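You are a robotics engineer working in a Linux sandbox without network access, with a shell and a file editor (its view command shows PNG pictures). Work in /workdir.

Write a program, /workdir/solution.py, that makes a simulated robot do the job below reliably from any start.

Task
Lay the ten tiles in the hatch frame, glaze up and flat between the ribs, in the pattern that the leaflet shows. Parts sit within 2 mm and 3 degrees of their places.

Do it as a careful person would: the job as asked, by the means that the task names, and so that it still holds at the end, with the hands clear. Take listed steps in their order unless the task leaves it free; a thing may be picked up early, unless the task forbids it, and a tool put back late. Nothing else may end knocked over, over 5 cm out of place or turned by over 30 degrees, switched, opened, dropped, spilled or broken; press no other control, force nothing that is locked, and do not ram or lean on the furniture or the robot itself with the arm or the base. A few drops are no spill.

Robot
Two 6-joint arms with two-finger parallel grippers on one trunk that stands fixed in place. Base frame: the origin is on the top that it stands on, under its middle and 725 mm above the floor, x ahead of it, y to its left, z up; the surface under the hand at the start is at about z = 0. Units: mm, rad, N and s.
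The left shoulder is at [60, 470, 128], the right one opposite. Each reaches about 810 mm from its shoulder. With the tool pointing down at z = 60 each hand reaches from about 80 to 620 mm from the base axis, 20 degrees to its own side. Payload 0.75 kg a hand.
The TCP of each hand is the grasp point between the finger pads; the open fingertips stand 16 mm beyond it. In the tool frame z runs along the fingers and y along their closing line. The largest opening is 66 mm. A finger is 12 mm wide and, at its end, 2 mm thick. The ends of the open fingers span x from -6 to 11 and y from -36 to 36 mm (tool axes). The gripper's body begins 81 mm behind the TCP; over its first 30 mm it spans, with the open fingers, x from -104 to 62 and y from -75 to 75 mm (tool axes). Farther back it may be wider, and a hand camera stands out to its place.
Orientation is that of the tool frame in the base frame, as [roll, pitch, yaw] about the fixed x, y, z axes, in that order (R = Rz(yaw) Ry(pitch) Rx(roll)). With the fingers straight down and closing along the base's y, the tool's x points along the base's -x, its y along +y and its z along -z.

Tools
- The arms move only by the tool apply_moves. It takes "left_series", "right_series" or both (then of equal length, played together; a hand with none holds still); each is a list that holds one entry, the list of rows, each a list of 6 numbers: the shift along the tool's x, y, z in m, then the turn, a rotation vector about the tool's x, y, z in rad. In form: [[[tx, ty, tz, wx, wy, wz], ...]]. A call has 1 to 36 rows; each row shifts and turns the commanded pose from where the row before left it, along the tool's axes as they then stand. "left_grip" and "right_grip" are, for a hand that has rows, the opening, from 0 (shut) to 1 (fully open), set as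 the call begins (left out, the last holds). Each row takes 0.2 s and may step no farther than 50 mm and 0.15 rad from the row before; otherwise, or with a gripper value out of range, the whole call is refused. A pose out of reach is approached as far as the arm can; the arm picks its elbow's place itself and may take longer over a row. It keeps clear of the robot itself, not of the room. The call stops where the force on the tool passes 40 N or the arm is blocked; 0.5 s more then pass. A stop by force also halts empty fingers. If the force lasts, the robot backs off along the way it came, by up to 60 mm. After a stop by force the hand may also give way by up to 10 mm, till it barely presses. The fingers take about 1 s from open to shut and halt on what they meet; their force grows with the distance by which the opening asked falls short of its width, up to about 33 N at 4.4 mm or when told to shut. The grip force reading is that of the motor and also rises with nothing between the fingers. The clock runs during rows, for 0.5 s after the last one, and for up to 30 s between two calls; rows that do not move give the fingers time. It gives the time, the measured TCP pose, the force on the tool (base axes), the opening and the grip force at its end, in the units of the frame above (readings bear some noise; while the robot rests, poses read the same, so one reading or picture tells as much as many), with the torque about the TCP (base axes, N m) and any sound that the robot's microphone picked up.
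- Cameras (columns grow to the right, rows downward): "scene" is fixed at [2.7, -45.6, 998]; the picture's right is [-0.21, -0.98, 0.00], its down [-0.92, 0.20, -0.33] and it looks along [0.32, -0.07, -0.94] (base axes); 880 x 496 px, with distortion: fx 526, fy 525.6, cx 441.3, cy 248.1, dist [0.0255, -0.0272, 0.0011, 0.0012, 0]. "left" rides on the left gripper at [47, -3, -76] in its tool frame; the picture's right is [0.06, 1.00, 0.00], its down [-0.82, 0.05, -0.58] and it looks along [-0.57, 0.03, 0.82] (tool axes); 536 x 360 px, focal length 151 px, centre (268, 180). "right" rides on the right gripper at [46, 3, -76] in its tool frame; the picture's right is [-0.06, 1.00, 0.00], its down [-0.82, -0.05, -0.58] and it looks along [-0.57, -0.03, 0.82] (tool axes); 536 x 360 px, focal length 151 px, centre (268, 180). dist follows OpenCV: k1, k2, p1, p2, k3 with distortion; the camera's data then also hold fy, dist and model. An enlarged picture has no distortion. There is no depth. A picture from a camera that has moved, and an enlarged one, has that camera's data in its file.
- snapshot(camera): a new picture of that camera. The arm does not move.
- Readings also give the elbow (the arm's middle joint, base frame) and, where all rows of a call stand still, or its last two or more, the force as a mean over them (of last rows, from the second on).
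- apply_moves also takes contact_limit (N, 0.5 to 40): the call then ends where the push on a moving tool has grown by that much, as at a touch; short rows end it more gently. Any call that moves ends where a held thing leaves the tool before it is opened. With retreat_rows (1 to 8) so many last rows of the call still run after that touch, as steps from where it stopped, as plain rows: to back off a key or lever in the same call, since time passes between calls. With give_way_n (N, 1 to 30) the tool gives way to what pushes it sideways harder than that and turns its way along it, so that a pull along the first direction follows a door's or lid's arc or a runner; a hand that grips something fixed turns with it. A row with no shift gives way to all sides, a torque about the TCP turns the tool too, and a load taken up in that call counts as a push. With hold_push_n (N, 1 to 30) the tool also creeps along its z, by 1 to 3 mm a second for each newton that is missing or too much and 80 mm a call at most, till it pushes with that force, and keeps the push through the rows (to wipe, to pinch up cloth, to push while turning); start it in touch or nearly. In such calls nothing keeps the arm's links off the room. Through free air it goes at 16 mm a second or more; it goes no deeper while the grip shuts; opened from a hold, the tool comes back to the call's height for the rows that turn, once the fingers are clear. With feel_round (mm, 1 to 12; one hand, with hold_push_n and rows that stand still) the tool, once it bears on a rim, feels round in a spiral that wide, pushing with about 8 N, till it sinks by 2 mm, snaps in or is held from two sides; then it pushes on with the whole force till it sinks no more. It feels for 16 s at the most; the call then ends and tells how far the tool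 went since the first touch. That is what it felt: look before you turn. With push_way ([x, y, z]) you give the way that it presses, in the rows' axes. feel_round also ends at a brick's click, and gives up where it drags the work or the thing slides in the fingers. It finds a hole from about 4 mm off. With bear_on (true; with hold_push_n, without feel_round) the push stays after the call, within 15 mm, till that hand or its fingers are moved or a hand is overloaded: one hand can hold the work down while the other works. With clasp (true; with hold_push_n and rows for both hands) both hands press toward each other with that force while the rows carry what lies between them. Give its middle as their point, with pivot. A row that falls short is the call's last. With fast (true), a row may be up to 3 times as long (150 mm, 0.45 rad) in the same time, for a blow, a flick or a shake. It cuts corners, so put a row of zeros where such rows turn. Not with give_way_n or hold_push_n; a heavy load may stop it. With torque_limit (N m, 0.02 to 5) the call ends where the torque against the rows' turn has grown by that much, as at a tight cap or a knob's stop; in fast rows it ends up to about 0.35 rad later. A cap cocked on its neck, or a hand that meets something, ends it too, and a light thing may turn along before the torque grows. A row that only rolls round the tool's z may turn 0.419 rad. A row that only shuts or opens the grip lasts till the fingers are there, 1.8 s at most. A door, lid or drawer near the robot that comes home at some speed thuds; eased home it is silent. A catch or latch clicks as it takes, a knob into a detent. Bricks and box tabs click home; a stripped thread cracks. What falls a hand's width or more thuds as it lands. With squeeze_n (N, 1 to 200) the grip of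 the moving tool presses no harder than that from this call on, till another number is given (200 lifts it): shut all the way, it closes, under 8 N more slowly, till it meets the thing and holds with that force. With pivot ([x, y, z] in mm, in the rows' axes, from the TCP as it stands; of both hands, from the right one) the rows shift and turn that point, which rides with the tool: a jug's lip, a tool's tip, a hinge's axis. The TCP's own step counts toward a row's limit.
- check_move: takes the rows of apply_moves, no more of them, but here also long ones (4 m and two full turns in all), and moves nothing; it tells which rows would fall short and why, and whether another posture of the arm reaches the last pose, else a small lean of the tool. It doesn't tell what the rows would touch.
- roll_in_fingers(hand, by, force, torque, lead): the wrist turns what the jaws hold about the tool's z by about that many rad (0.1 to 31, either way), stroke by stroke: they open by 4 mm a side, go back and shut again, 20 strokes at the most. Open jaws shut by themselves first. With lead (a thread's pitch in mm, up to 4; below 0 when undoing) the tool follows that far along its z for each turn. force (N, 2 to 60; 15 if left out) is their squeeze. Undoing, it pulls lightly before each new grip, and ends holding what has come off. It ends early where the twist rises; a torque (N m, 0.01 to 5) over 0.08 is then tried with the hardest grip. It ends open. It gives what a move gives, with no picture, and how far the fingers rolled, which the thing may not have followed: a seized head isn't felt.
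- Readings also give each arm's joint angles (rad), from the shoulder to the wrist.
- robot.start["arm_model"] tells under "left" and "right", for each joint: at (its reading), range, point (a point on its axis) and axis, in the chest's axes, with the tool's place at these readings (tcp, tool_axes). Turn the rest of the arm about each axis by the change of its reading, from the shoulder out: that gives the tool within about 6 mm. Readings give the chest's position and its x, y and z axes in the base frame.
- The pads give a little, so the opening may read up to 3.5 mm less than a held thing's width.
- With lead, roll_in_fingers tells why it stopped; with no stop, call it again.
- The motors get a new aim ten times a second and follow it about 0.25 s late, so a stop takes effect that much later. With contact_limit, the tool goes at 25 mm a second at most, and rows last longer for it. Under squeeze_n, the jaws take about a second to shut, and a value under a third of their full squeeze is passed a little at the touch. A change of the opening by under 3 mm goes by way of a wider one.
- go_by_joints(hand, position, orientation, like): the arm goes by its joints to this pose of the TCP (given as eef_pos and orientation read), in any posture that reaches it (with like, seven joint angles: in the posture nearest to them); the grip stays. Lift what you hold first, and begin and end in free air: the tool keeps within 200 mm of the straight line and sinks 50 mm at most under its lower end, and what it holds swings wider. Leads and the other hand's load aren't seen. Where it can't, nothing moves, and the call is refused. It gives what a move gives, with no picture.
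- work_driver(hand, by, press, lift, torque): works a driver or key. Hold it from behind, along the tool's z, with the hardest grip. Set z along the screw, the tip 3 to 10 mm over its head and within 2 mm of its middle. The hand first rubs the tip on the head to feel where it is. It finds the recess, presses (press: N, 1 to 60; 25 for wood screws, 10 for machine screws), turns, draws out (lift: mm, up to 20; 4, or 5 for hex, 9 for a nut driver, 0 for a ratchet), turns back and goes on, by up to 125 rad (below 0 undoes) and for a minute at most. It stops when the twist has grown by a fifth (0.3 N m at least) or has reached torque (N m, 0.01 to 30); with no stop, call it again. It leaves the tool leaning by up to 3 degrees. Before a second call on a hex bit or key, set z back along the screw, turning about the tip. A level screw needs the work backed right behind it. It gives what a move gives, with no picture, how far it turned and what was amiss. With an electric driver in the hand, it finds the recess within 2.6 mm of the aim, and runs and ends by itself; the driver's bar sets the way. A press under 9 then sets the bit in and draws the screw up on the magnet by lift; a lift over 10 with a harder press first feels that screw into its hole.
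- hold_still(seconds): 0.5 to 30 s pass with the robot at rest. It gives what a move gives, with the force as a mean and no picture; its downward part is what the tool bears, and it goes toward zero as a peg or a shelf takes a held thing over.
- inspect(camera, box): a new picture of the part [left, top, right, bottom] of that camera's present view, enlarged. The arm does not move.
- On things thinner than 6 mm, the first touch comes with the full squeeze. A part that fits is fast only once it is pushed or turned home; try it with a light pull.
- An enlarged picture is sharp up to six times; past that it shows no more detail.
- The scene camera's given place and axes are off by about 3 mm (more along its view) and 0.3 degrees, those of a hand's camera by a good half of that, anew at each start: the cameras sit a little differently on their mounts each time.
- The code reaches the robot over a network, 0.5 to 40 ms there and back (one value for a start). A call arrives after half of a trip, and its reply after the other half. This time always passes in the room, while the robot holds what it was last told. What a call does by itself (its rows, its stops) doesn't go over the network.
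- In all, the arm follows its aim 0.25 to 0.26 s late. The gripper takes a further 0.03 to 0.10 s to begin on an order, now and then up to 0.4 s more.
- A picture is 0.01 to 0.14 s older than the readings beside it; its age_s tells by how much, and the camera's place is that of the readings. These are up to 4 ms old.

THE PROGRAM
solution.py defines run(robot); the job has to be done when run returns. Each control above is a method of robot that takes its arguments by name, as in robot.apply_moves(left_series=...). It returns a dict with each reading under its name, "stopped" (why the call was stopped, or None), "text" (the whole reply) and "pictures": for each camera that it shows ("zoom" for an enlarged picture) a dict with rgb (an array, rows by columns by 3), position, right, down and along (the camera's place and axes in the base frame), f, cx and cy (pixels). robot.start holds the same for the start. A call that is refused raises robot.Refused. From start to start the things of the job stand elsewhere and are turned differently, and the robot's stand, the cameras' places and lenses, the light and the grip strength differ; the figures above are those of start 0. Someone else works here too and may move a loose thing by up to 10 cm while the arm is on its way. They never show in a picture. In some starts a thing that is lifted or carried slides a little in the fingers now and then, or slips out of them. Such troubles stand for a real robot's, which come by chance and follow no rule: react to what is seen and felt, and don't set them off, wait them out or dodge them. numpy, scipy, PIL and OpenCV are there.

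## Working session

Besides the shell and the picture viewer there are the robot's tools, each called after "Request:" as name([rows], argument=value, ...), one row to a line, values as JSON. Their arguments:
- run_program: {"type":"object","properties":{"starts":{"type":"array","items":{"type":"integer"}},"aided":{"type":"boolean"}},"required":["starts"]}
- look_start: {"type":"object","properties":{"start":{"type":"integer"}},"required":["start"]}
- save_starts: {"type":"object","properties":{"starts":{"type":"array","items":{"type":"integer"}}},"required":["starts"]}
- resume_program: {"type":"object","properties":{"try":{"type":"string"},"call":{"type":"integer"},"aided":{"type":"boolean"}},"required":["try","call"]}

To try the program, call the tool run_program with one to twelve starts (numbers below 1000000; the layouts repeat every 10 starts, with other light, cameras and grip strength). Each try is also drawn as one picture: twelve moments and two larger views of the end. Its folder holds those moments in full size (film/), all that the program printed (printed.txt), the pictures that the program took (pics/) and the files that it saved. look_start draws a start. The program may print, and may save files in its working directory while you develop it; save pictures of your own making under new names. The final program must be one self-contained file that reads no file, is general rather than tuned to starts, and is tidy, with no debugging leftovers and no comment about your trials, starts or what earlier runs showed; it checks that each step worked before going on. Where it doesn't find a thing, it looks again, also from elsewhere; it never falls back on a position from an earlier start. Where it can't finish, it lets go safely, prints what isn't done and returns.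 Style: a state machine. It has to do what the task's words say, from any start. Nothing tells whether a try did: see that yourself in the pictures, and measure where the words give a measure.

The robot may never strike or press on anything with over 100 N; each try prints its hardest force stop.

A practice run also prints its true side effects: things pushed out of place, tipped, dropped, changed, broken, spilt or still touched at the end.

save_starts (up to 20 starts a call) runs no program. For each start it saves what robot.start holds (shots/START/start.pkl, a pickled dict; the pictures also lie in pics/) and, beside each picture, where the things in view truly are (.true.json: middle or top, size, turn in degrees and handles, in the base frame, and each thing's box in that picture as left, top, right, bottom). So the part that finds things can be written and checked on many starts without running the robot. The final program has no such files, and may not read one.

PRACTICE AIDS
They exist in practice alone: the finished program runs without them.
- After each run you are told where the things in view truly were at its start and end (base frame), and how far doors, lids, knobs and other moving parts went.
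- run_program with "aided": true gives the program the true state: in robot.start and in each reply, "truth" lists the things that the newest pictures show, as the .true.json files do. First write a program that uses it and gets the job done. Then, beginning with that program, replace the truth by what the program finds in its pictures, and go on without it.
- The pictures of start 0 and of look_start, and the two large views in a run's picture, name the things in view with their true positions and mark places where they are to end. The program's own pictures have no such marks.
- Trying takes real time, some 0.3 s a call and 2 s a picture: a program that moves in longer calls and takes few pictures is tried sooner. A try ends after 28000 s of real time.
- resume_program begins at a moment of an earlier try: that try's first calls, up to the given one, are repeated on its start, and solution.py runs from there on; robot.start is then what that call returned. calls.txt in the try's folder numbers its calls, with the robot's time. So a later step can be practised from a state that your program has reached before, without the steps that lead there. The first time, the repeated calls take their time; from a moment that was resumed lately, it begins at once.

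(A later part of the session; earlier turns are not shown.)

```bash
cd /workdir; cat src/a_*.py src/b_*.py
```

```text
"""Lays ten tiles in the hatch frame in the leaflet's pattern.

The scene camera tells roughly where things lie. Every grasp and every release is then aimed with
the hand's own camera, by fitting the known outlines of tile, frame and fingers to its pictures.
Units: mm, rad, s. Poses are 4 x 4 matrices; a twist is [shift, rotation vector].
"""
from collections import namedtuple
from copy import copy
from itertools import product

import cv2
import numpy as np
from scipy.ndimage import gaussian_filter1d, grey_opening, maximum_filter1d
from scipy.spatial.transform import Rotation

# ---------------------------------------------------------------- the job

# Tile and frame axes: origin under the middle, x along the long side, z up.
# The frame's y points to its orange tab.
THICK = 10.0
GLAZES = {"yellow": (49, 49), "blue": (49, 49), "black": (49, 23), "red": (49, 23),
          "teal": (101, 49), "cream": (101, 49)}
# A tile that has fallen on its face shows its bare back, and goes by "red back" and the like.
SIZES = {**GLAZES, **{colour + " back": size for colour, size in GLAZES.items()}}
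ROUNDING = 1.45  # of a tile's top edges
BORDER = 5.05  # from a square tile's side to its white line
FLOOR, RIDGE, RIM = 8.4, 12.0, 13.4
CREST, WALL = 11.0, 11.7  # heights of a rib's light line, and of the top of the rim's inner wall
INNER = (103.1, 77.1)
OUTER = (109.0, 83.0)
RIBS = [((-52, -26), (-52, 78)), ((0, -78), (0, 78)), ((52, -78), (52, 26)),
        ((26, -78), (26, -26)), ((-52, 26), (104, 26)), ((-104, -26), (52, -26)),
        ((-52, 52), (0, 52))]

# The places, in the leaflet's order.
Slot = namedtuple("Slot", "colour x y yaw")
QUARTER = np.pi / 2
SLOTS = [Slot("yellow", 26, 0, 0), Slot("blue", -26, 0, 0),
         Slot("black", -26, 65, 0), Slot("red", -26, 39, 0),
         Slot("red", 39, -52, QUARTER), Slot("black", 13, -52, QUARTER),
         Slot("teal", 52, 52, 0), Slot("teal", -52, -52, 0),
         Slot("cream", -78, 26, QUARTER), Slot("cream", 78, -26, QUARTER)]


def glaze_name(colour):
    return colour.split()[0]


# ---------------------------------------------------------------- poses

def turn(vector):
    return Rotation.from_rotvec(vector).as_matrix()


def turn_of(matrix):
    return Rotation.from_matrix(matrix).as_rotvec()


def pose(position=(0, 0, 0), rotation=np.eye(3)):
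    T = np.eye(4)
    T[:3, :3], T[:3, 3] = rotation, position
    return T


def flat(x, y, yaw, z=0.0):
    return pose((x, y, z), turn((0, 0, yaw)))


def raised(T, height):
    return pose((0, 0, height)) @ T


def inverse(T):
    return pose(-T[:3, :3].T @ T[:3, 3], T[:3, :3].T)


def twist(x):
    return pose(x[:3], turn(x[3:]))


def twist_of(T):
    return np.r_[T[:3, 3], turn_of(T[:3, :3])]


def adjoint(T):
    """Turns a twist in a thing's axes into one in those of a part that it carries at T."""
    R = T[:3, :3].T
    return np.block([[R, R @ np.cross(np.eye(3), T[:3, 3]).T], [0 * R, R]])


def carry(T, points):
    return np.asarray(points, float) @ T[:3, :3].T + T[:3, 3]


def yaw_of(T):
    return np.arctan2(T[1, 0], T[0, 0])


def wrapped(angle):
    return (angle + np.pi) % (2 * np.pi) - np.pi


def level(T, z=0.0):
    return flat(*T[:2, 3], yaw_of(T), z)


def apart(A, B):
    """Distance of two poses, seen from above."""
    return np.linalg.norm(A[:2, 3] - B[:2, 3])


def slot_pose(slot):
    return flat(slot.x, slot.y, slot.yaw, FLOOR)


def corners(half, z=0.0):
    return np.array([[a * half[0], b * half[1], z] for a, b in ((-1, -1), (1, -1), (1, 1), (-1, 1))])


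def outline(half, z=0.0):
    points = corners(half, z)
    return list(zip(points, np.roll(points, -1, 0)))


def along(segments, step, inset=0.0):
    """Evenly spaced points on line segments, with the segments' directions."""
    points, ways = [], []
    for a, b in segments:
        a, b = np.array(a, float), np.array(b, float)
        way = (b - a) / np.linalg.norm(b - a)
        a, b = a + inset * way, b - inset * way
        count = max(1, round(np.linalg.norm(b - a) / step))
        points += [a + (b - a) * (k + 0.5) / count for k in range(count)]
        ways += [way] * count
    return np.array(points), np.array(ways)


# ---------------------------------------------------------------- pictures

class Picture:
    """A picture with its lens. `hidden` marks the pixels that the fingers cover."""

    def __init__(self, data):
        self.rgb = np.asarray(data["rgb"], np.float32)
        self.f = np.array([data["f"], data.get("fy", data["f"])])
        self.centre = np.array([data["cx"], data["cy"]]) - 0.5
        self.dist = data.get("dist")
        u, _, vt = np.linalg.svd(np.array([data["right"], data["down"], data["along"]]).T)
        self.place = pose(data["position"], u @ vt)
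        self.hidden = np.zeros(self.rgb.shape[:2], bool)

    def grey(self):
        """The colour of the light: that of the picture's least coloured parts."""
        light = (self.rgb[::5, ::5].reshape(-1, 3) / 255) ** 2.2
        light = light[(light.min(1) > 0.04) & (light.max(1) < 0.9)]
        shares, grey = light / light.mean(1, keepdims=True), np.ones(3)
        for limit in (0.3, 0.15, 0.08):
            near = shares[np.abs(shares - grey).max(1) < limit]
            grey = np.median(near, 0) if len(near) else grey
        return grey

    def project(self, T, points):
        """Pixels of the points of a thing whose pose in the camera's axes is T."""
        X = carry(T, points)
        u = np.clip(X[..., :2] / np.maximum(X[..., 2:], 1.0), -8, 8)
        if self.dist is not None:
            k1, k2, p1, p2, k3 = self.dist
            x, y = u[..., 0], u[..., 1]
            r2 = x * x + y * y
            held = np.minimum(r2, 1.5)
            gain = 1 + held * (k1 + held * (k2 + held * k3))
            u = np.stack([x * gain + 2 * p1 * x * y + p2 * (r2 + 2 * x * x),
                          y * gain + 2 * p2 * x * y + p1 * (r2 + 2 * y * y)], -1)
        return u * self.f + self.centre

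    def sample(self, pixels):
        """Colours at a 2-d array of pixels; NaN where nothing is seen."""
        image = np.where(self.hidden[..., None], np.float32(np.nan), self.rgb)
        return cv2.remap(image, pixels.astype(np.float32), None, cv2.INTER_LINEAR,
                         borderMode=cv2.BORDER_CONSTANT, borderValue=(np.nan,) * 3)


# ---------------------------------------------------------------- finding things roughly

TABLE = (60, 630, -720, 720)  # the part of the table that is searched: x from, to, y from, to
# Of the log colour against the table's grey: hue, its allowance, the range of saturation and the least value.
HUES = {"teal": (179, 25, 0.2, 9, -1.2), "blue": (116, 28, 0.1, 9, -1.2), "red": (-13, 15, 0.22, 9, -1.2),
        "yellow": (-75, 20, 0.19, 9, -1.2), "cream": (-75, 30, 0.06, 0.26, -0.05),
        "orange": (-45, 14, 0.4, 9, -1.2), "back": (-54, 13, 0.122, 0.33, -0.7)}


class Plan:
    """A picture redrawn as a map of the table, seen from straight above."""

    def __init__(self, picture, camera, area=TABLE, step=2.0, height=8.0):
        self.origin, self.step = np.array([area[0], area[2]]), step
        self.camera, self.height = camera, height
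        x, y = np.meshgrid(np.arange(area[0], area[1], step), np.arange(area[2], area[3], step))
        points = np.dstack([x, y, np.full_like(x, height)])
        rgb = picture.sample(picture.project(inverse(camera), points))
        self.seen = np.isfinite(rgb[..., 0]) & (carry(inverse(camera), points)[..., 2] > 20)
        self.log = np.log(np.nan_to_num(rgb) + 2)
        known = self.log[self.seen]
        if len(known):
            bright = known.mean(1)
            self.log -= np.median(known[bright >= np.percentile(bright, 35)], 0)
        smooth = cv2.GaussianBlur(self.log, (0, 0), 0.8)
        red, blue = smooth[..., 0] - smooth[..., 1], smooth[..., 2] - smooth[..., 1]
        self.hue, self.saturation = np.degrees(np.arctan2(blue, red)), np.hypot(red, blue)
        self.value = smooth.mean(2)

    def mask(self, colour):
        if colour == "black":
            return self.seen & (self.value < -0.55) & (self.saturation < 0.2)
        hue, allowance, low, high, darkest = HUES[colour.split()[-1]]
        return (self.seen & (np.abs((self.hue - hue + 180) % 360 - 180) < allowance)
                & (self.saturation > low) & (self.saturation < high) & (self.value > darkest))

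    def at(self, layer, points):
        cells = np.round((points[:, :2] - self.origin) / self.step).astype(int)
        cells = np.clip(cells, 0, np.array(layer.shape[1::-1]) - 1)
        return layer[cells[:, 1], cells[:, 0]]

    def patches(self, colour):
        """Pose, size and fullness of the rectangles round the patches of one colour."""
        mask = self.mask(colour).astype(np.uint8)
        brush = np.ones((int(5 / self.step) | 1,) * 2, np.uint8)
        if colour in ("blue", "yellow", "back"):
            mask = cv2.morphologyEx(mask, cv2.MORPH_CLOSE, brush, iterations=2)
        if colour != "back":
            mask = cv2.morphologyEx(mask, cv2.MORPH_OPEN, brush)
        for contour in cv2.findContours(mask, cv2.RETR_EXTERNAL, cv2.CHAIN_APPROX_SIMPLE)[0]:
            centre, size, angle = cv2.minAreaRect(contour)
            if max(size) * self.step > 12:
                yaw = np.radians(angle + (90 if size[0] < size[1] else 0))
                yield (flat(*(self.origin + self.step * np.array(centre)), yaw),
                       self.step * (np.sort(size)[::-1] + 1),
                       cv2.contourArea(contour) / max(1, size[0] * size[1]))

    def tiles(self, colour, slack=1.0):
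        """Poses of the tiles of one colour that are seen whole, the likeliest first."""
        size, found = np.array(SIZES[colour]), []
        for place, extent, fullness in self.patches(colour):
            excess, flank = extent - size - 2, 6 * apart(place, self.camera) / self.camera[2, 3]
            misfit = np.abs(excess - np.clip(excess, 0, flank)) / (5 + 0.09 * size) / slack
            if misfit.max() > 1 or fullness < 0.68:
                continue
            ring = carry(place, along(outline(extent / 2 + 7), 5)[0])
            light = self.at(self.seen, ring) & (self.at(self.value, ring) > -0.5)
            if light.mean() > (0.8 if colour == "black" else 0.5):
                found.append((misfit.sum() + 4 * (2 - fullness - light.mean()), place))
        return [place for _, place in sorted(found, key=lambda entry: entry[0])]

    def standing(self, glaze):
        """A tile that stands on a long side shows a thin bare stripe beside a band of glaze.
        Gives the middle of each such tile, with x toward its back."""
        length, width = SIZES[glaze]
        band = along([((0, -0.3 * length, 0), (0, 0.3 * length, 0))], 2)[0]
        for stripe, extent, _ in self.patches("back"):
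            if 0.7 * length < extent[0] < 1.4 * length and extent[1] < 0.6 * width:
                sides = [stripe @ flat(0, 0, yaw) @ pose((-2.5 - extent[1] / 2, 0, 0)) for yaw in (QUARTER, -QUARTER)]
                place = max(sides, key=lambda side: np.linalg.norm(self.at(self.log, carry(side, band))))
                if self.at(self.mask(glaze), carry(place, band)).mean() > 0.5:
                    yield place

    def share(self, colour, place):
        """How much of a tile at `place` would show its colour, of all that is seen of it."""
        points = carry(place, np.vstack([along(outline(np.array(SIZES[colour]) * k), 4)[0] for k in (0.2, 0.4)]))
        return self.at(self.mask(colour), points).sum() / max(8, self.at(self.seen, points).sum())

    def guesses(self, colour, known):
        """Poses at which a tile best covers what shows of its colour, apart from the `known` tiles.
        This also finds one that gleams, is cut off or lies against others."""
        def box(tile, place, margin):
            points = carry(place, corners(np.array(SIZES[tile]) / 2 + margin))[:, :2]
            return np.round(points / self.step).astype(np.int32)

        layer = np.where(self.seen, self.mask(colour), 0.3).astype(np.float32)
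        for other, place in known:
            if other == colour:
                cv2.fillConvexPoly(layer, box(other, pose((*-self.origin, 0)) @ place, 2), 0.2)
        reach, scores = int(70 / self.step), []
        yaws = np.arange(24) * np.pi / 24
        for yaw in yaws:
            inner, outer = (cv2.fillConvexPoly(np.zeros((2 * reach + 1,) * 2, np.float32),
                                               box(colour, flat(0, 0, yaw), margin) + reach, 1) for margin in (0, 9))
            scores.append(cv2.filter2D(layer, -1, inner / inner.sum() - (outer - inner) / (outer - inner).sum()))
        best, found = np.max(scores, 0), []
        while best.max() > 0.33 and len(found) < 3:
            row, column = np.unravel_index(best.argmax(), best.shape)
            yaw = yaws[np.argmax([score[row, column] for score in scores])]
            found.append(flat(*(self.origin + self.step * np.array([column, row])), yaw, self.height - THICK))
            cv2.circle(best, (int(column), int(row)), int(0.6 * SIZES[colour][0] / self.step), 0, -1)
        return found

    def frame(self):
        """The frame's pose, from its orange tab and the straight edges that go with it."""
        field = edge_field(self.log, ~self.seen, 0.7)
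        points, ways = along(frame_lines(), 8)
        shifts = np.mgrid[-15:16:3, -15:16:3].reshape(2, -1).T
        best, best_score = None, 0.3
        for tab, extent, _ in self.patches("orange"):
            if not 20 < extent[0] < 70 or extent[1] > 35:
                continue
            for yaw in np.radians(np.arange(0, 360, 2)):
                if abs(np.cos(yaw - yaw_of(tab))) < 0.8:
                    continue
                place = flat(*tab[:2, 3], yaw) @ pose((0, -OUTER[1] - 9, 0))
                spots = (carry(place, points)[:, :2] + shifts[:, None]).reshape(-1, 2)
                twice = 2 * (yaw + np.arctan2(ways[:, 1], ways[:, 0]))
                scores = -(self.at(field, spots).reshape(len(shifts), -1, 2)
                           * np.c_[np.cos(twice), np.sin(twice)]).sum(2).mean(1)
                if scores.max() > best_score:
                    best, best_score = pose((*shifts[scores.argmax()], 0)) @ place, scores.max()
        return best


def frame_lines():
    ribs = [((*a, RIDGE - 1.5), (*b, RIDGE - 1.5)) for a, b in RIBS]
    return ribs + outline(np.add(INNER, OUTER) / 2, RIM - 1)


def edge_field(log, hidden, blur):
    """For each pixel, the doubled direction across its edge, of length 0 (none) to 1 (clear)."""
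    smooth = cv2.GaussianBlur(log, (0, 0), blur)
    gx, gy = cv2.Sobel(smooth, cv2.CV_32F, 1, 0) / 8, cv2.Sobel(smooth, cv2.CV_32F, 0, 1) / 8
    xx, yy, xy = (gx * gx).mean(2), (gy * gy).mean(2), (gx * gy).mean(2)
    field = np.dstack([xx - yy, 2 * xy]) / (xx + yy + 0.012 ** 2)[..., None]
    field[cv2.dilate(hidden.astype(np.uint8), np.ones((5, 5))) > 0] = 0
    return cv2.GaussianBlur(field, (0, 0), 1.2)
```

```bash
cd /workdir; cat src/c_*.py
```

```text
# ---------------------------------------------------------------- fitting outlines to pictures

# Points on a thing's edges, 1 mm apart, the edges' ways, their outward sides, weights and a detector.
Edges = namedtuple("Edges", "points ways sides weights detect")
# The pose in the camera's axes, its covariance, and how many points were seen and agree.
Fit = namedtuple("Fit", "pose spread seen agree")
STRIDE = 0.5  # px between the samples across an edge
PITCH = 6.0  # px between the places where an edge is crossed
SCATTER = 1.0  # px; more than one point's noise, since neighbouring points share their errors
UP = np.array([0.0, 0.0, 1.0])


def spread_of(shift, height, tilt, yaw):
    return np.diag(np.array([shift, shift, height, tilt, tilt, yaw], float) ** 2)


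def sound(fit, share, least):
    return fit.agree >= max(least, share * fit.seen)


def merit(fit):
    return fit.agree - 0.6 * fit.seen


def surprise(T, expected, spread):
    """The squared distance of a pose from the one expected, in units of its covariance."""
    error = twist_of(inverse(expected) @ T)
    return error @ np.linalg.solve(spread, error)


def slope_of(profiles):
    return gaussian_filter1d(profiles, 1.5, axis=1, order=1, truncate=3) / STRIDE


def light_of(rgb):
    return (rgb / 255) ** 2.2


def either_side(signal, scales):
    """The means of a signal over some 2 mm inside and outside of each sample."""
    inside, outside = np.zeros_like(signal), np.zeros_like(signal)
    for k, scale in enumerate(scales):
        near, far = (int(round(v)) for v in np.array([0.4, 2.2]) * max(scale, 1.5) / STRIDE)
        window = np.r_[np.zeros(far + near + 1), np.ones(far - near) / (far - near)]
        inside[k], outside[k] = (np.convolve(np.nan_to_num(signal[k]), w, "same") for w in (window, window[::-1]))
    return inside, outside


# A detector takes the colours across an edge and the px per mm. It gives a response that peaks
# at the edge, and a gate from 0 to 1 for how well the surroundings suit that edge.

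def brightening(profiles, _):
    return slope_of(np.log(profiles.mean(2) + 30)) / 0.07, 1.0


def shade_end(profiles, _):
    """The end of a dark wall. What is lighter than the ground before it counts as that ground."""
    log = np.log(profiles.mean(2) + 30)
    ground = np.nan_to_num(np.fmax.reduce(log[:, :log.shape[1] // 3], 1, keepdims=True), nan=9)
    return slope_of(np.minimum(log, ground + 0.08)) / 0.04, 1.0


def band_end(profiles, scales):
    """The end of a light band; thin lines don't count."""
    log = np.log(profiles.mean(2) + 30)
    bands = [grey_opening(np.nan_to_num(row), int(2.6 * scale / STRIDE) + 1) for row, scale in zip(log, scales)]
    return -slope_of(bands + 0 * log) / 0.07, 1.0


def light_line(profiles, scales):
    log = np.log(profiles.mean(2) + 30)
    widths = np.maximum(1.1, 0.6 * scales) / STRIDE
    return np.array([-gaussian_filter1d(row, width, order=2, truncate=3) * width ** 2 / 0.02
                     for row, width in zip(log, widths)]), 1.0


def black_end(profiles, scales):
    light = light_of(profiles).mean(2) + 0.006
    inside, outside = either_side(light, scales)
    gate = np.clip((outside / (inside + 1e-6) - 1.1) / 0.5, 0, 1)
    return slope_of(light) / np.nan_to_num(light).mean(1, keepdims=True).clip(0.01) / 0.08, gate


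def face_end(profiles, _):
    """The end of a smooth face, be it darker or, where it mirrors a lamp, lighter than what follows."""
    change = np.sqrt((slope_of(np.log(profiles + 25)) ** 2).mean(2))
    known = np.nan_to_num(change, nan=1)
    grain = 3 * np.percentile(known[:, :known.shape[1] // 2], 30) + 0.015
    before = np.roll(maximum_filter1d(known, 17, axis=1), 15, axis=1)
    return change / grain, np.clip(2 - before / grain, 0, 1)


def tint_end(glaze, grey):
    """A detector for the end of a glaze's tint, which neither shadows nor reflections change much."""
    def tint_of(rgb):
        light = light_of(rgb) / grey
        return light - light.mean(-1, keepdims=True)

    strength = np.linalg.norm(tint_of(glaze)) + 1e-4
    hue = tint_of(glaze) / strength

    def detect(profiles, scales):
        tint = tint_of(profiles) / strength
        off_hue = np.abs(tint @ np.cross(hue, np.ones(3) / np.sqrt(3)))
        signal = np.maximum(0, tint @ hue - np.maximum(0, 1.5 * off_hue - 0.2))
        inside, outside = either_side(signal, scales)
        return -slope_of(signal) / 0.06, np.clip(((inside - outside) / (inside + 0.05) - 0.25) / 0.35, 0, 1)
    return detect


def thinned(picture, T, edges):
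    """The edge points that are in the picture, evenly spaced there."""
    at = picture.project(T, edges.points)
    run = np.cumsum(np.linalg.norm(picture.project(T, edges.points + edges.ways) - at, axis=1))
    keep = (np.diff(run // PITCH, prepend=0) > 0) & (edges.weights > 0)
    keep &= ((at > 0) & (at < picture.hidden.shape[::-1])).all(1)
    return Edges(*(part[keep] for part in edges[:4]), edges.detect)


def cross_edges(picture, T, edges, reach):
    """Looks across each edge point. Gives the pixel shift per twist, and the candidates:
    for each its point's number, its offset in px and its strength."""
    at = picture.project(T, edges.points)
    tangent = picture.project(T, edges.points + edges.ways) - at
    tangent /= np.linalg.norm(tangent, axis=1)[:, None]
    normal = np.c_[-tangent[:, 1], tangent[:, 0]]
    scales = ((picture.project(T, edges.points + edges.sides) - at) * normal).sum(1)
    normal *= np.where(scales < 0, -1, 1)[:, None]
    steps = np.arange(-reach - 14, reach + 14.1, STRIDE)
    pixels = (at[:, None, None] + steps[:, None, None] * normal[:, None, None]
              + np.linspace(-0.6, 0.6, 7)[:, None] * PITCH * tangent[:, None, None])
    profiles = picture.sample(pixels.reshape(len(at), -1, 2)).reshape(len(at), -1, 7, 3).mean(2)
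    response, gate = edges.detect(profiles, np.clip(np.abs(scales), 0.3, 5))
    strength = np.nan_to_num(np.maximum(response, 0) / (1 + np.abs(response)) * gate)
    a, b, c = response[:, :-2], response[:, 1:-1], response[:, 2:]
    i, k = np.nonzero((b > a) & (b >= c) & (strength[:, 1:-1] > 0.15) & (np.abs(steps[1:-1]) <= reach))
    offsets = steps[k + 1] + STRIDE * 0.5 * (a - c)[i, k] / (a - 2 * b + c)[i, k]
    X = carry(T, edges.points)
    pull = np.c_[normal, -(normal * X[:, :2]).sum(1) / X[:, 2]] * picture.f[0] / X[:, 2:] @ T[:3, :3]
    seen = np.isfinite(response[:, len(steps) // 2])
    return np.c_[pull, np.cross(edges.points, pull)], i, offsets, strength[i, k + 1], seen


def fit_outline(picture, start, spread, edges_at, reaches):
    """The pose near `start` (covariance `spread`) at which the most edge points agree with the
    picture. edges_at(T) lists the edges to be seen at the pose T."""
    root, T, rng = np.linalg.cholesky(spread), start, np.random.default_rng(0)
    for reach in reaches:
        rows, offsets, strengths, worths, owners, seen = [], [], [], [], [], 0
        for edges in edges_at(T):
            edges = thinned(picture, T, edges)
            if len(edges.points):
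                J, i, offset, strength, visible = cross_edges(picture, T, edges, reach)
                rows.append(J[i] @ root)
                offsets.append(offset)
                strengths.append(strength)
                worths.append(edges.weights[i])
                owners.append(i + 10000 * len(rows))
                seen += edges.weights[visible].sum()
        if sum(map(len, rows)) < 6:
            return Fit(start, spread, seen, 0)
        A, d, w, worths, owners = map(np.concatenate, (rows, offsets, strengths, worths, owners))
        prior = np.linalg.solve(root, twist_of(inverse(T) @ start))
        d, w = d - A @ prior, w * worths

        def score(X, width):
            return np.exp(-0.5 * ((X @ A.T - d) / width) ** 2) @ w - 0.5 * (X ** 2).sum(1)

        picks = rng.choice(len(d), (1500 if reach > 4 else 50, 7), p=w ** 2 / (w ** 2).sum())
        B = A[picks].transpose(0, 2, 1)
        X = np.linalg.solve(B @ A[picks] + 0.25 * np.eye(6), B @ d[picks][..., None])[..., 0]
        X = np.vstack([-prior, X[np.argsort(-score(X, 1.2))[:25]]])
        for width in (1.5, 1.2, 1.0, 0.8, 0.8, 0.8):
            trust = w * np.exp(-0.5 * ((X @ A.T - d) / width) ** 2) / SCATTER ** 2
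            H = (A.T * trust[:, None]) @ A + np.eye(6)
            X = np.linalg.solve(H, ((trust * d) @ A)[..., None])[..., 0]
        best = score(X, 0.8).argmax()
        T = T @ twist(root @ (X[best] + prior))
    close = np.abs(A @ X[best] - d) < 1.2
    agree = sum(dict(zip(owners[close], worths[close])).values())
    return Fit(T, root @ np.linalg.inv(H[best]) @ root.T, seen, agree)


def box_points(colour, margin=0.0):
    half = np.array(SIZES[colour]) / 2 + margin
    return np.vstack([corners(half), corners(half, THICK)])


def cover(picture, tiles, margin):
    """A mask of what some tiles hide, given as (colour, pose in the camera's axes)."""
    mask = np.zeros(picture.hidden.shape, np.uint8)
    for colour, T in tiles:
        pixels = picture.project(T, box_points(colour, margin))
        cv2.fillConvexPoly(mask, cv2.convexHull(np.round(pixels).astype(np.int32)), 1)
    return mask > 0


def glaze_of(picture, T, colour):
    """The colour that the picture shows on a tile at the pose T; None if too little is seen."""
    half = np.array(SIZES[colour]) / 2 - 2.5
    x, y = np.meshgrid(np.linspace(-half[0], half[0], 24), np.linspace(-half[1], half[1], 14))
    rgb = picture.sample(picture.project(T, np.dstack([x, y, 0 * x + THICK]))).reshape(-1, 3)
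    rgb = rgb[np.isfinite(rgb[:, 0])]
    return np.median(rgb, 0) if len(rgb) > 25 else None


def edges_of(segments, eye, inset):
    """Points on level edges, their ways, outward sides, and the slant at which `eye` sees them:
    above zero it looks over the edge from inside."""
    points, ways = along(segments, 1.0, inset)
    sides = np.cross(ways, UP)
    return points, ways, sides, ((points - eye) * sides).sum(1) / (eye[2] - points[:, 2])


def tile_edges(picture, T, colour, near=0.15):
    """A tile's rounded top edge, and the white border of a square one. The sides that face the
    camera are less sharp, and have the weight `near`."""
    glaze, eye, half = glaze_of(picture, T, colour), inverse(T)[:3, 3], np.array(SIZES[colour]) / 2
    if glaze is None:
        return []
    points, ways, sides, slant = edges_of(outline(half, THICK), eye, 2.5)
    inward = 0.08 + ROUNDING * (1 + slant - np.hypot(1, slant)) * np.where(slant > 0, 1, 0.5)
    far = slant > -0.06

    def group(inward, weights, detect):
        return Edges(points - inward[:, None] * sides, ways, sides, weights, detect)

    if colour == "black":
        inside, outside = picture.sample(picture.project(T, [points - 3 * sides, points + 2 * sides])).mean(2)
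        dark = far & ~(inside > outside)
        return [group(inward + 0.07, 0.6 * dark, black_end),
                group(np.where(dark, inward + 0.27, ROUNDING - 0.1), np.where(far, 1 - 0.6 * dark, 2 * near), face_end)]
    groups = [group(inward, np.where(far, 1, near), tint_end(glaze, picture.grey()))]
    if colour in ("blue", "yellow"):
        points, ways, sides, _ = edges_of(outline(half - BORDER, THICK), eye, 2.5)
        groups.append(Edges(points, ways, sides, np.ones(len(points)), light_line))
    return groups


def fit_tile(picture, colour, start, spread, reaches=(14, 4, 3)):
    return fit_outline(picture, start, spread, lambda T: tile_edges(picture, T, colour), reaches)


def frame_edges(picture, T, laid):
    """Ribs, rim and the tiles `laid`, given as (colour, pose in the frame)."""
    eye = inverse(T)[:3, 3]
    covered = cover(picture, [(colour, T @ place) for colour, place in laid], 1.0)

    def clear(points, ways, sides, weights, detect):
        u = np.clip(np.round(picture.project(T, points)).astype(int), 0, np.array(covered.shape[::-1]) - 1)
        return Edges(points, ways, sides, weights * ~covered[u[:, 1], u[:, 0]], detect)

    points, ways, sides, slant = edges_of([((*a, CREST), (*b, CREST)) for a, b in RIBS], eye, 0)
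    between_crossings = np.abs((points * ways).sum(1) % 26 - 13) < 10
    groups = [clear(points, ways, sides, 1.0 * between_crossings, light_line)]
    points, ways, sides, slant = edges_of(outline(INNER, WALL), eye, 4)
    groups.append(clear(points, ways, sides, np.clip(slant / 0.2, 0, 1), shade_end))
    points, ways, sides, slant = edges_of(outline(OUTER, RIM), eye, 4)
    groups.append(clear(points, ways, sides, np.full(len(points), 0.3), band_end))
    for colour, place in laid:
        R = place[:3, :3].T
        groups += [Edges(carry(place, e.points), e.ways @ R, e.sides @ R, 0.3 * e.weights, e.detect)
                   for e in tile_edges(picture, T @ place, colour, near=0)]
    return groups


def fit_frame(picture, start, spread, laid=(), reaches=(14, 5, 3)):
    return fit_outline(picture, start, spread, lambda T: frame_edges(picture, T, laid), reaches)


def sweep_frame(picture, start, spread, seed):
    """Searches widely for the pose at which the frame's lines run along edges of the picture."""
    field = edge_field(np.log(picture.rgb + 10), picture.hidden, 1.0)
    points, ways = along(frame_lines(), 9)
    rng, mean = np.random.default_rng(seed), np.zeros(6)
    for blur, count in zip((14, 11, 8, 6, 5, 4, 3, 2, 1.5), (5000, *[1200] * 8)):
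        draws = rng.multivariate_normal(mean, spread, count)
        R = (start[:3, :3] @ turn(draws[:, 3:])).transpose(0, 2, 1)
        X, E = points @ R + carry(start, draws[:, :3])[:, None], ways @ R
        u = X[..., :2] / np.maximum(X[..., 2:], 1.0)
        t = E[..., :2] - u * E[..., 2:]
        g = cv2.remap(cv2.GaussianBlur(field, (0, 0), blur),
                      (u * picture.f + picture.centre).astype(np.float32), None, cv2.INTER_LINEAR)
        scores = -((g[..., 0] * (t[..., 0] ** 2 - t[..., 1] ** 2) + g[..., 1] * 2 * t[..., 0] * t[..., 1])
                   / (t ** 2).sum(-1)).sum(1)
        best = draws[np.argsort(-scores)[:40]]
        mean = best[:6].mean(0)
        spread = 1.2 * (best - mean).T @ (best - mean) / len(best)
    return start @ twist(mean)


# ---------------------------------------------------------------- the fingers in the picture

# A hand's axes: origin between the fingertips, x to the camera's side, y along the closing line,
# z up the fingers.
HAND = pose((2.3, 0, 16), np.diag([1.0, -1.0, -1.0]))  # in the tool's axes


def finger_line(gap, side):
    """A finger's outline in the hand's axes: knuckle, back, tip, inner edge and root."""
    points = np.array([[21, 55, 60], [21, 20, 57], [13, 20, 40], [5, 1.8, 0], [5, 0, 0],
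                       [-5, 0, 0], [-23.5, 5.5, 50], [-60, 0, 80], [-60, 300, 80], [5, 300, 70]])
    return (points + [0, gap / 2, 0]) * [1, side, 1]


def hide_fingers(picture, mount, gap):
    mask = np.zeros(picture.hidden.shape, np.uint8)
    for side in (-1, 1):
        pixels = picture.project(inverse(mount), finger_line(gap, side))
        cv2.fillPoly(mask, [np.round(pixels).astype(np.int32)], 1)
    picture.hidden = cv2.dilate(mask, np.ones((5, 5))) > 0


def fit_fingers(picture, mount, gap):
    """The hand's pose in the camera's axes, from the outline of its fingertips."""
    groups = []
    for side in (-1, 1):
        back, outer, a, b, inner = finger_line(gap, side)[2:7]
        for segment, weight in (((outer + 0.4 * (back - outer), outer), 0.5), ((a, b), 1),
                                ((b, b + 0.5 * (inner - b)), 0.5)):
            points, ways = along([segment], 1.0, inset=1.5)
            sides = side * np.cross(ways, points - mount[:3, 3])
            sides /= np.linalg.norm(sides, axis=1)[:, None]
            groups.append(Edges(points, ways, sides, np.full(len(points), weight), brightening))
    return fit_outline(picture, inverse(mount), spread_of(3, 3, 0.003, 0.003), lambda T: groups, (45, 8, 3))
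```

```bash
cd /workdir; cat src/d_*.py
```

```text
# ---------------------------------------------------------------- the arms

JOINTS = [0, 1, 3, 4, 5, 6]  # of the seven angles that are read, these move
OPEN = 66.0
WRIST = (0, 0, 216)  # in the hand's axes
REACH = 601.0  # of the wrist from the shoulder, with the elbow still a little bent
EASY_REACH = 580.0
NEAREST = 195.0  # to its own base that a hand travels
TRAVEL = 45.0  # height of the fingertips on the way
CLOSE_VIEW = [103, 0, 433, 222]  # the part of a hand's picture that shows the work
TIP_VIEW = [198, 110, 338, 204]


class Chain:
    """An arm's geometry as the robot gives it, from the joints to the hand."""

    def __init__(self, start, name):
        model, chest = start["arm_model"][name], np.array(start["chest position"], float)
        self.at = np.array(model["at"])[JOINTS]
        self.points = np.array(model["point"])[JOINTS] + chest
        self.axes = np.array(model["axis"], float)[JOINTS]
        self.axes /= np.linalg.norm(self.axes, axis=1)[:, None]
        self.limits = np.array(model["range"])[JOINTS]
        u, _, vt = np.linalg.svd(np.array(model["tool_axes"]).T)
        self.hand = pose(np.array(model["tcp"]) + chest, u @ vt) @ HAND

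    def forward(self, q):
        """The hand's pose, and where each joint's axis lies and points."""
        T, points, axes = np.eye(4), [], []
        for point, axis, R in zip(self.points, self.axes, turn(self.axes * (q - self.at)[:, None])):
            points.append(carry(T, point))
            axes.append(T[:3, :3] @ axis)
            T = T @ pose(point - R @ point, R)
        return T @ self.hand, np.array(points), np.array(axes)

    def jacobian(self, q, point=None):
        """Shift of a point that rides with the hand, and the hand's turn, for each joint."""
        T, points, axes = self.forward(q)
        point = T[:3, 3] if point is None else point
        return T, np.vstack([np.cross(axes, point - points).T, axes.T])

    def solve(self, target, q):
        """The joint angles near q for a pose of the hand; None if there are none."""
        weights = np.array([1, 1, 1, 300, 300, 300])
        for _ in range(40):
            T, J = self.jacobian(q)
            error = weights * np.r_[target[:3, 3] - T[:3, 3], turn_of(target[:3, :3] @ T[:3, :3].T)]
            if np.abs(error).max() < 0.005:
                return q
            J *= weights[:, None]
            step = np.linalg.solve(J.T @ J + 4 * np.eye(6), J.T @ error)
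            q = q + step * min(1, 0.5 / np.abs(step).max())
        return None

    def posture(self, target, q):
        """Joint angles for any pose of the hand that points about downward, or None."""
        def bearing(T):
            return np.arctan2(*(T[:2, 3] - self.points[0, :2])[::-1])

        if np.linalg.norm(carry(target, WRIST) - self.points[1]) > REACH:
            return None
        now, q = self.forward(q)[0], q.copy()
        swing = wrapped(bearing(target) - bearing(now))
        q[0] += np.sign(self.axes[0, 2]) * swing
        q[5] += np.sign(self.axes[5, 2]) * (yaw_of(target) - yaw_of(now) - swing)
        q = self.solve(target, q)
        return None if q is None else wrapped(q)

    def load(self, q):
        """A measure of the torque that the arm's weight puts on each joint."""
        T, points, axes = self.forward(q)
        masses = [((points[1] + points[2]) / 2, 2), ((points[2] + points[4]) / 2, 3),
                  (0.65 * points[4] + 0.35 * T[:3, 3], 6)]
        return np.array([sum(np.cross(UP, at - points[j]) @ axes[j] for at, reach in masses if j < reach)
                         for j in range(6)]) / 1000


class Calibration:
    """How the true joint angles differ from those read: an offset each and a bend under load.
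    A Kalman filter learns both from the things that the hand's camera sees on the table."""

    def __init__(self, chain):
        self.chain = chain
        self.state = np.zeros(12)
        self.spread = np.diag(np.r_[0.02, 0.02, 0.03, 0.04, 0.05, 0.04, 0, 0.02, 0.04, 0.05, 0.05, 0] ** 2)

    def true(self, q):
        return q + self.state[:6] + self.state[6:] * self.chain.load(q)

    def read(self, true):
        q = true - self.state[:6]
        for _ in range(2):
            q = q + true - self.true(q)
        return q

    def hand(self, q):
        return self.chain.forward(self.true(q))[0]

    def effect(self, q, place):
        """How a thing seen at `place` seems to move, in its own axes, with each state."""
        J = np.kron(np.eye(2), place[:3, :3].T) @ self.chain.jacobian(self.true(q), place[:3, 3])[1]
        return np.hstack([J, J * self.chain.load(q)])

    def doubt(self, q, place):
        J = self.effect(q, place)
        return J @ self.spread @ J.T + spread_of(1.0, 0.8, 0.008, 0.008)

    def learn(self, q, in_hand, place, spread):
        """A thing that lies at `place` was seen at `in_hand`, both together within `spread`."""
        self.spread = self.spread + np.diag(np.r_[np.full(6, 0.001), np.zeros(6)] ** 2)
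        before, noise = self.state, spread + spread_of(0.7, 0.5, 0.005, 0.005)
        for _ in range(2):
            seen = self.hand(q) @ in_hand
            J = self.effect(q, seen)
            error = twist_of(inverse(seen) @ place) + J @ (self.state - before)
            S = J @ self.spread @ J.T + noise
            S = S + noise * max(0, error @ np.linalg.solve(S, error) / 8 - 1)
            gain = self.spread @ J.T @ np.linalg.inv(S)
            self.state = before + gain @ error
        self.spread = self.spread - gain @ J @ self.spread


class Friction:
    """How far each joint comes to rest from its command. A Kalman filter learns it move by move.

    Its state is, in groups of six: the error of the commanded pose as it is kept here; each joint's
    sag under load; its dead band; the band's growth with load; its overshoot after a long way;
    and a remainder that holds only nearby."""

    NOISE = np.radians([0.1, 0.18, 0.25, 0.1, 0.14, 0.14])
    NEARBY = np.radians(0.15)

    def __init__(self, chain):
        self.chain, self.pivot = chain, None
        self.state = np.radians([[0] * 6, [0, 1.45, 0.9, 0, 0, 0], [0.16, 0.57, 0.55, 0.13, 0.15, 0.12],
                                 [0, 0.66, 0, 0, 0, 0], [0, 0.07, 0.15, 0, 0, 0], [0] * 6]).ravel()
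        self.spread = np.diag(np.radians([[0] * 6, [0, 0.2, 0.5, 0, 0, 0], [0.04, 0.15, 0.1, 0.04, 0.04, 0.04],
                                          [0, 0.2, 0, 0, 0, 0], [0.05, 0.1, 0.1, 0.05, 0.05, 0.05],
                                          [0.15] * 6]).ravel() ** 2)

    def terms(self, q, change):
        load, way = self.chain.load(q), np.clip(change / np.radians(0.02), -1, 1)
        parts = (load, -way, -way * np.abs(load), np.tanh(change / 0.1), np.ones(6))
        return np.hstack([np.diag(part) for part in parts])

    def command(self, q, change=np.zeros(6)):
        """The command that ends a change of the joints at q; without a change, that keeps them there."""
        return q - self.terms(q, change) @ self.state[6:]

    def doubt_command(self, hand, shift):
        self.pivot = hand[:3, 3]
        self.spread[:6], self.spread[:, :6] = 0, 0
        self.spread[:6, :6] = spread_of(shift, shift, 0.003 * shift, 0.003 * shift)

    def learn(self, start, q, end):
        """A move from `start` to q ended at `end`. Gives the correction of the commanded pose."""
        change, miss = q - start, end - q
        kept = np.r_[np.ones(30), np.full(6, np.exp(-np.abs(change).max() / 0.7 - 0.03))]
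        self.state = self.state * kept
        self.spread = self.spread * np.outer(kept, kept) + np.diag(1 - kept ** 2) * self.NEARBY ** 2
        moved = (end - start) * np.sign(change) > np.radians(0.03)
        used = (np.abs(change) > np.radians(0.02)) & (moved | (miss * change < 0))
        H = np.hstack([np.linalg.pinv(self.chain.jacobian(q, self.pivot)[1]), self.terms(q, change)])[used]
        S = H @ self.spread @ H.T + np.diag(self.NOISE[used] ** 2)
        S += np.diag(np.maximum(0, miss[used] ** 2 / 6 - np.diag(S)))
        gain = self.spread @ H.T @ np.linalg.inv(S)
        self.state, self.spread = self.state + gain @ miss[used], self.spread - gain @ H @ self.spread
        correction = pose(self.pivot) @ twist(self.state[:6]) @ pose(-self.pivot)
        self.state[:6] = 0
        return correction


class Halted(Exception):
    """The robot ended a move early."""


class Arm:
    """Moves one hand to poses in the base frame, and takes its pictures.

    The joints stick: each trails its command by a band of friction. A move therefore aims that
    far past its end and then relaxes to the middle of the band, where the joint stays put."""

    def __init__(self, robot, name):
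        self.robot, self.name = robot, name
        self.chain = Chain(robot.start, name)
        self.calibration, self.friction = Calibration(self.chain), Friction(self.chain)
        self.shoulder = pose(self.chain.points[1])
        self.note(robot.start)
        self.command = self.chain.forward(self.friction.command(self.q))[0]
        self.friction.doubt_command(self.command, 3.0)
        self.lens = Picture(robot.start["pictures"][name])
        self.mount = inverse(self.hand()) @ self.lens.place
        self.knows_fingers = False

    def note(self, reply):
        tool = pose(reply[self.name + "_eef_pos"],
                    Rotation.from_euler("xyz", reply[self.name + "_orientation"]).as_matrix())
        rough = np.array(reply[self.name + "_joint angles"])[JOINTS]
        exact = self.chain.solve(tool @ HAND, rough)
        self.q = rough if exact is None else exact
        self.gap = reply[self.name + "_finger_gap"]

    def hand(self):
        return self.calibration.hand(self.q)

    def camera(self):
        return self.hand() @ self.mount

    def look(self, box=CLOSE_VIEW):
        if box is None:
            picture = Picture(self.robot.snapshot(camera=self.name)["pictures"][self.name])
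        else:
            picture = Picture(self.robot.inspect(camera=self.name, box=box)["pictures"]["zoom"])
        hide_fingers(picture, self.mount, self.gap)
        return picture

    def look_toward(self, point, points):
        """A close view that lies as far toward a point as it can while it still holds some others."""
        wanted, *kept = self.lens.project(inverse(self.camera()), [point, *points])[:, 0]
        width = CLOSE_VIEW[2] - CLOSE_VIEW[0]
        left = np.clip(wanted - width / 2, max(kept) + 12 - width, min(kept) - 12)
        left = int(np.clip(left, 0, self.lens.rgb.shape[1] - width))
        return self.look([left, CLOSE_VIEW[1], left + width, CLOSE_VIEW[3]])

    def find_fingers(self):
        """Measures where the camera truly sits, from the open fingertips in its picture."""
        if self.knows_fingers or self.gap < OPEN - 2:
            return
        picture = self.look(TIP_VIEW)
        picture.hidden[:] = False
        fit = fit_fingers(picture, self.mount, OPEN)
        if sound(fit, 0.88, 30):
            self.mount, self.knows_fingers = inverse(fit.pose), True

    def joints(self, target, margin=0.03):
        """The readings at which the hand is at `target`, or None if it can't get there."""
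        true = self.chain.posture(target, self.calibration.true(self.q))
        if true is None:
            return None
        q = self.calibration.read(true)
        inside = (q > self.chain.limits[:, 0] + margin) & (q < self.chain.limits[:, 1] - margin)
        return q if inside.all() else None

    def play(self, poses, opening=None):
        """Commands the hand, as the readings know it, through some poses."""
        rows = []
        for target in poses:
            step = twist_of(inverse(self.command @ inverse(HAND)) @ target @ inverse(HAND))
            count = int(max(np.linalg.norm(step[:3]) / 49, np.linalg.norm(step[3:]) / 0.148)) + 1
            for k in range(count):
                shift = turn(-step[3:] * k / count) @ step[:3] / count
                rows.append([*map(float, shift / 1000), *map(float, step[3:] / count)])
            self.command = target
        grip = {} if opening is None else {self.name + "_grip": float(np.clip(opening / OPEN, 0, 1))}
        for part in np.array_split(np.array(rows), (len(rows) + 35) // 36):
            reply = self.robot.apply_moves(**{self.name + "_series": [part.tolist()]}, **grip)
            self.note(reply)
            if reply["stopped"] or "out of reach" in reply["text"]:
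                self.halt(reply["stopped"] or "a pose was out of reach")

    def halt(self, reason):
        """After a move that was cut short, the robot counts its rows from where the hand is."""
        self.command = self.chain.forward(self.q)[0]
        self.friction.doubt_command(self.command, 7.0)
        raise Halted(reason)

    def grip(self, opening):
        self.play([self.command] * (2 + int(abs(opening - self.gap) / 12)), opening)

    def way_to(self, q, speed):
        """Commands that lead to the readings q in a straight line that keeps off the arm's own base."""
        change = q - self.q
        ends = [self.chain.forward(k)[0] for k in (self.q, q)]
        length = np.linalg.norm(ends[1][:3, 3] - ends[0][:3, 3])
        count = int(max(length / speed, np.abs(change).max() / 0.55) * 1.25 / 0.2) + 1
        least = min(250, *(apart(end, self.shoulder) for end in ends))
        poses = []
        for share in np.sin(np.arange(1, count + 1) / count * np.pi / 2) ** 1.5:
            between = self.q + share * change
            position = ends[0][:3, 3] + share * (ends[1][:3, 3] - ends[0][:3, 3])
            outward = position[:2] - self.shoulder[:2, 3]
            position[:2] += outward * max(0, least / np.linalg.norm(outward) - 1)
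            aim = self.chain.forward(self.friction.command(between, change))[0]
            aim[:3, 3] += position - self.chain.forward(between)[0][:3, 3]
            poses.append(aim)
        return poses + poses[-1:]

    def drive(self, q, speed=170.0, opening=None, touching=False):
        start = self.q
        self.play(self.way_to(q, speed) + [self.chain.forward(self.friction.command(q))[0]], opening)
        if np.linalg.norm((self.chain.forward(self.q)[0] - self.chain.forward(q)[0])[:3, 3]) > 28:
            self.friction = Friction(self.chain)
            self.halt("the hand ended far from its aim")
        if not touching:
            self.command = self.friction.learn(start, q, self.q) @ self.command

    def aim(self, target):
        q = self.joints(target)
        if q is None:
            raise Halted("out of reach")
        return q

    def go(self, target, speed=170.0, opening=None, touching=False):
        self.drive(self.aim(target), speed, opening, touching)

    def rub(self, target, strokes):
        """Presses on the way to `target` and swings the wrist, which draws the fingertips about."""
        q = self.aim(target)
        pressing = self.friction.command(q, q - self.q)
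        J = self.chain.jacobian(self.calibration.true(q))[1][:2, 3:5]
        swings = [np.r_[0, 0, 0, np.linalg.solve(J, stroke), 0] for stroke in strokes]
        self.play(self.way_to(q, 20) + [self.chain.forward(pressing + swing)[0] for swing in swings])

    def error(self, target):
        hand = self.hand()
        return np.r_[target[:3, 3] - hand[:3, 3], turn_of(target[:3, :3] @ hand[:3, :3].T)]

    def is_at(self, target, shift, height, tilt, yaw):
        return (np.abs(self.error(target)) < [shift, shift, height, tilt, tilt, yaw]).all()

    def settle(self, target, shift, height, tilt=0.015, yaw=0.005, tries=8):
        """Corrects toward the given bounds of `target`; False if something holds the hand up.
        The wrist has the least friction, so the big joints move only where they must."""
        bounds = np.array([shift, shift, height, tilt, tilt, yaw])
        friction, first = copy(self.friction), self.error(target) / bounds
        for moves in range(tries):
            error = self.error(target) / bounds
            if np.abs(error).max() < 1:
                break
            if moves >= 2 and first[2] < -1 and error[2] < min(-1, 0.75 * first[2]):
                self.friction = friction
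                return False
            J = self.chain.jacobian(self.calibration.true(self.q))[1] / bounds[:, None]
            weights = np.array([5, 5, 2, 1, 1, 5])
            for big in ([], [0], [1], [2], [0, 1], [0, 2], [1, 2], [0, 1, 2]):
                moving, change = big + [3, 4, 5], np.zeros(6)
                change[moving] = np.linalg.lstsq(weights[:, None] * J[:, moving], weights * error, None)[0]
                if np.abs(error - J @ change).max() < 0.8:
                    break
            self.drive(self.q + np.clip(change, -0.1, 0.1), 40)
        return True

    def rise(self, height, leeway=4.0):
        """Lifts the fingertips to a height, drawing in where the arm is too short for that."""
        hand = self.hand()
        if hand[2, 3] < height - leeway:
            self.go(self.within_reach(raised(hand, height - hand[2, 3])), 120)

    def within_reach(self, target):
        target = target.copy()
        wrist = carry(target, WRIST) - self.shoulder[:3, 3]
        allowed = np.sqrt((REACH - 3) ** 2 - wrist[2] ** 2)
        target[:2, 3] -= wrist[:2] * max(0, 1 - allowed / np.linalg.norm(wrist[:2]))
        return target

    def off_base(self, target):
        outward = np.r_[target[:2, 3] - self.shoulder[:2, 3], 0]
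        return pose(outward * max(0, NEAREST / np.linalg.norm(outward) - 1)) @ target

    def leaning(self, target):
        """The pose, leant a little about the fingertips where that spares the arm a full stretch."""
        wrist = carry(target, WRIST) - self.shoulder[:3, 3]
        angle = np.clip((np.linalg.norm(wrist) - EASY_REACH) / WRIST[2], 0, 0.07)
        axis = np.cross(wrist, UP) / np.linalg.norm(wrist[:2])
        return pose(target[:3, 3], turn(angle * axis) @ target[:3, :3])

    def travel(self, target, opening=None):
        """Goes to `target` over everything that lies on the table."""
        unsure = 2.5 * np.sqrt(self.calibration.doubt(self.q, flat(*target[:2, 3], 0))[2, 2])
        clear = TRAVEL + unsure
        if apart(self.hand(), target) > 25:
            self.rise(clear, 8)
        if apart(self.hand(), self.shoulder) < NEAREST - 10:
            self.go(self.off_base(self.hand()), 120)
        self.go(self.off_base(self.within_reach(raised(target, max(0, clear - target[2, 3])))), opening=opening)
```

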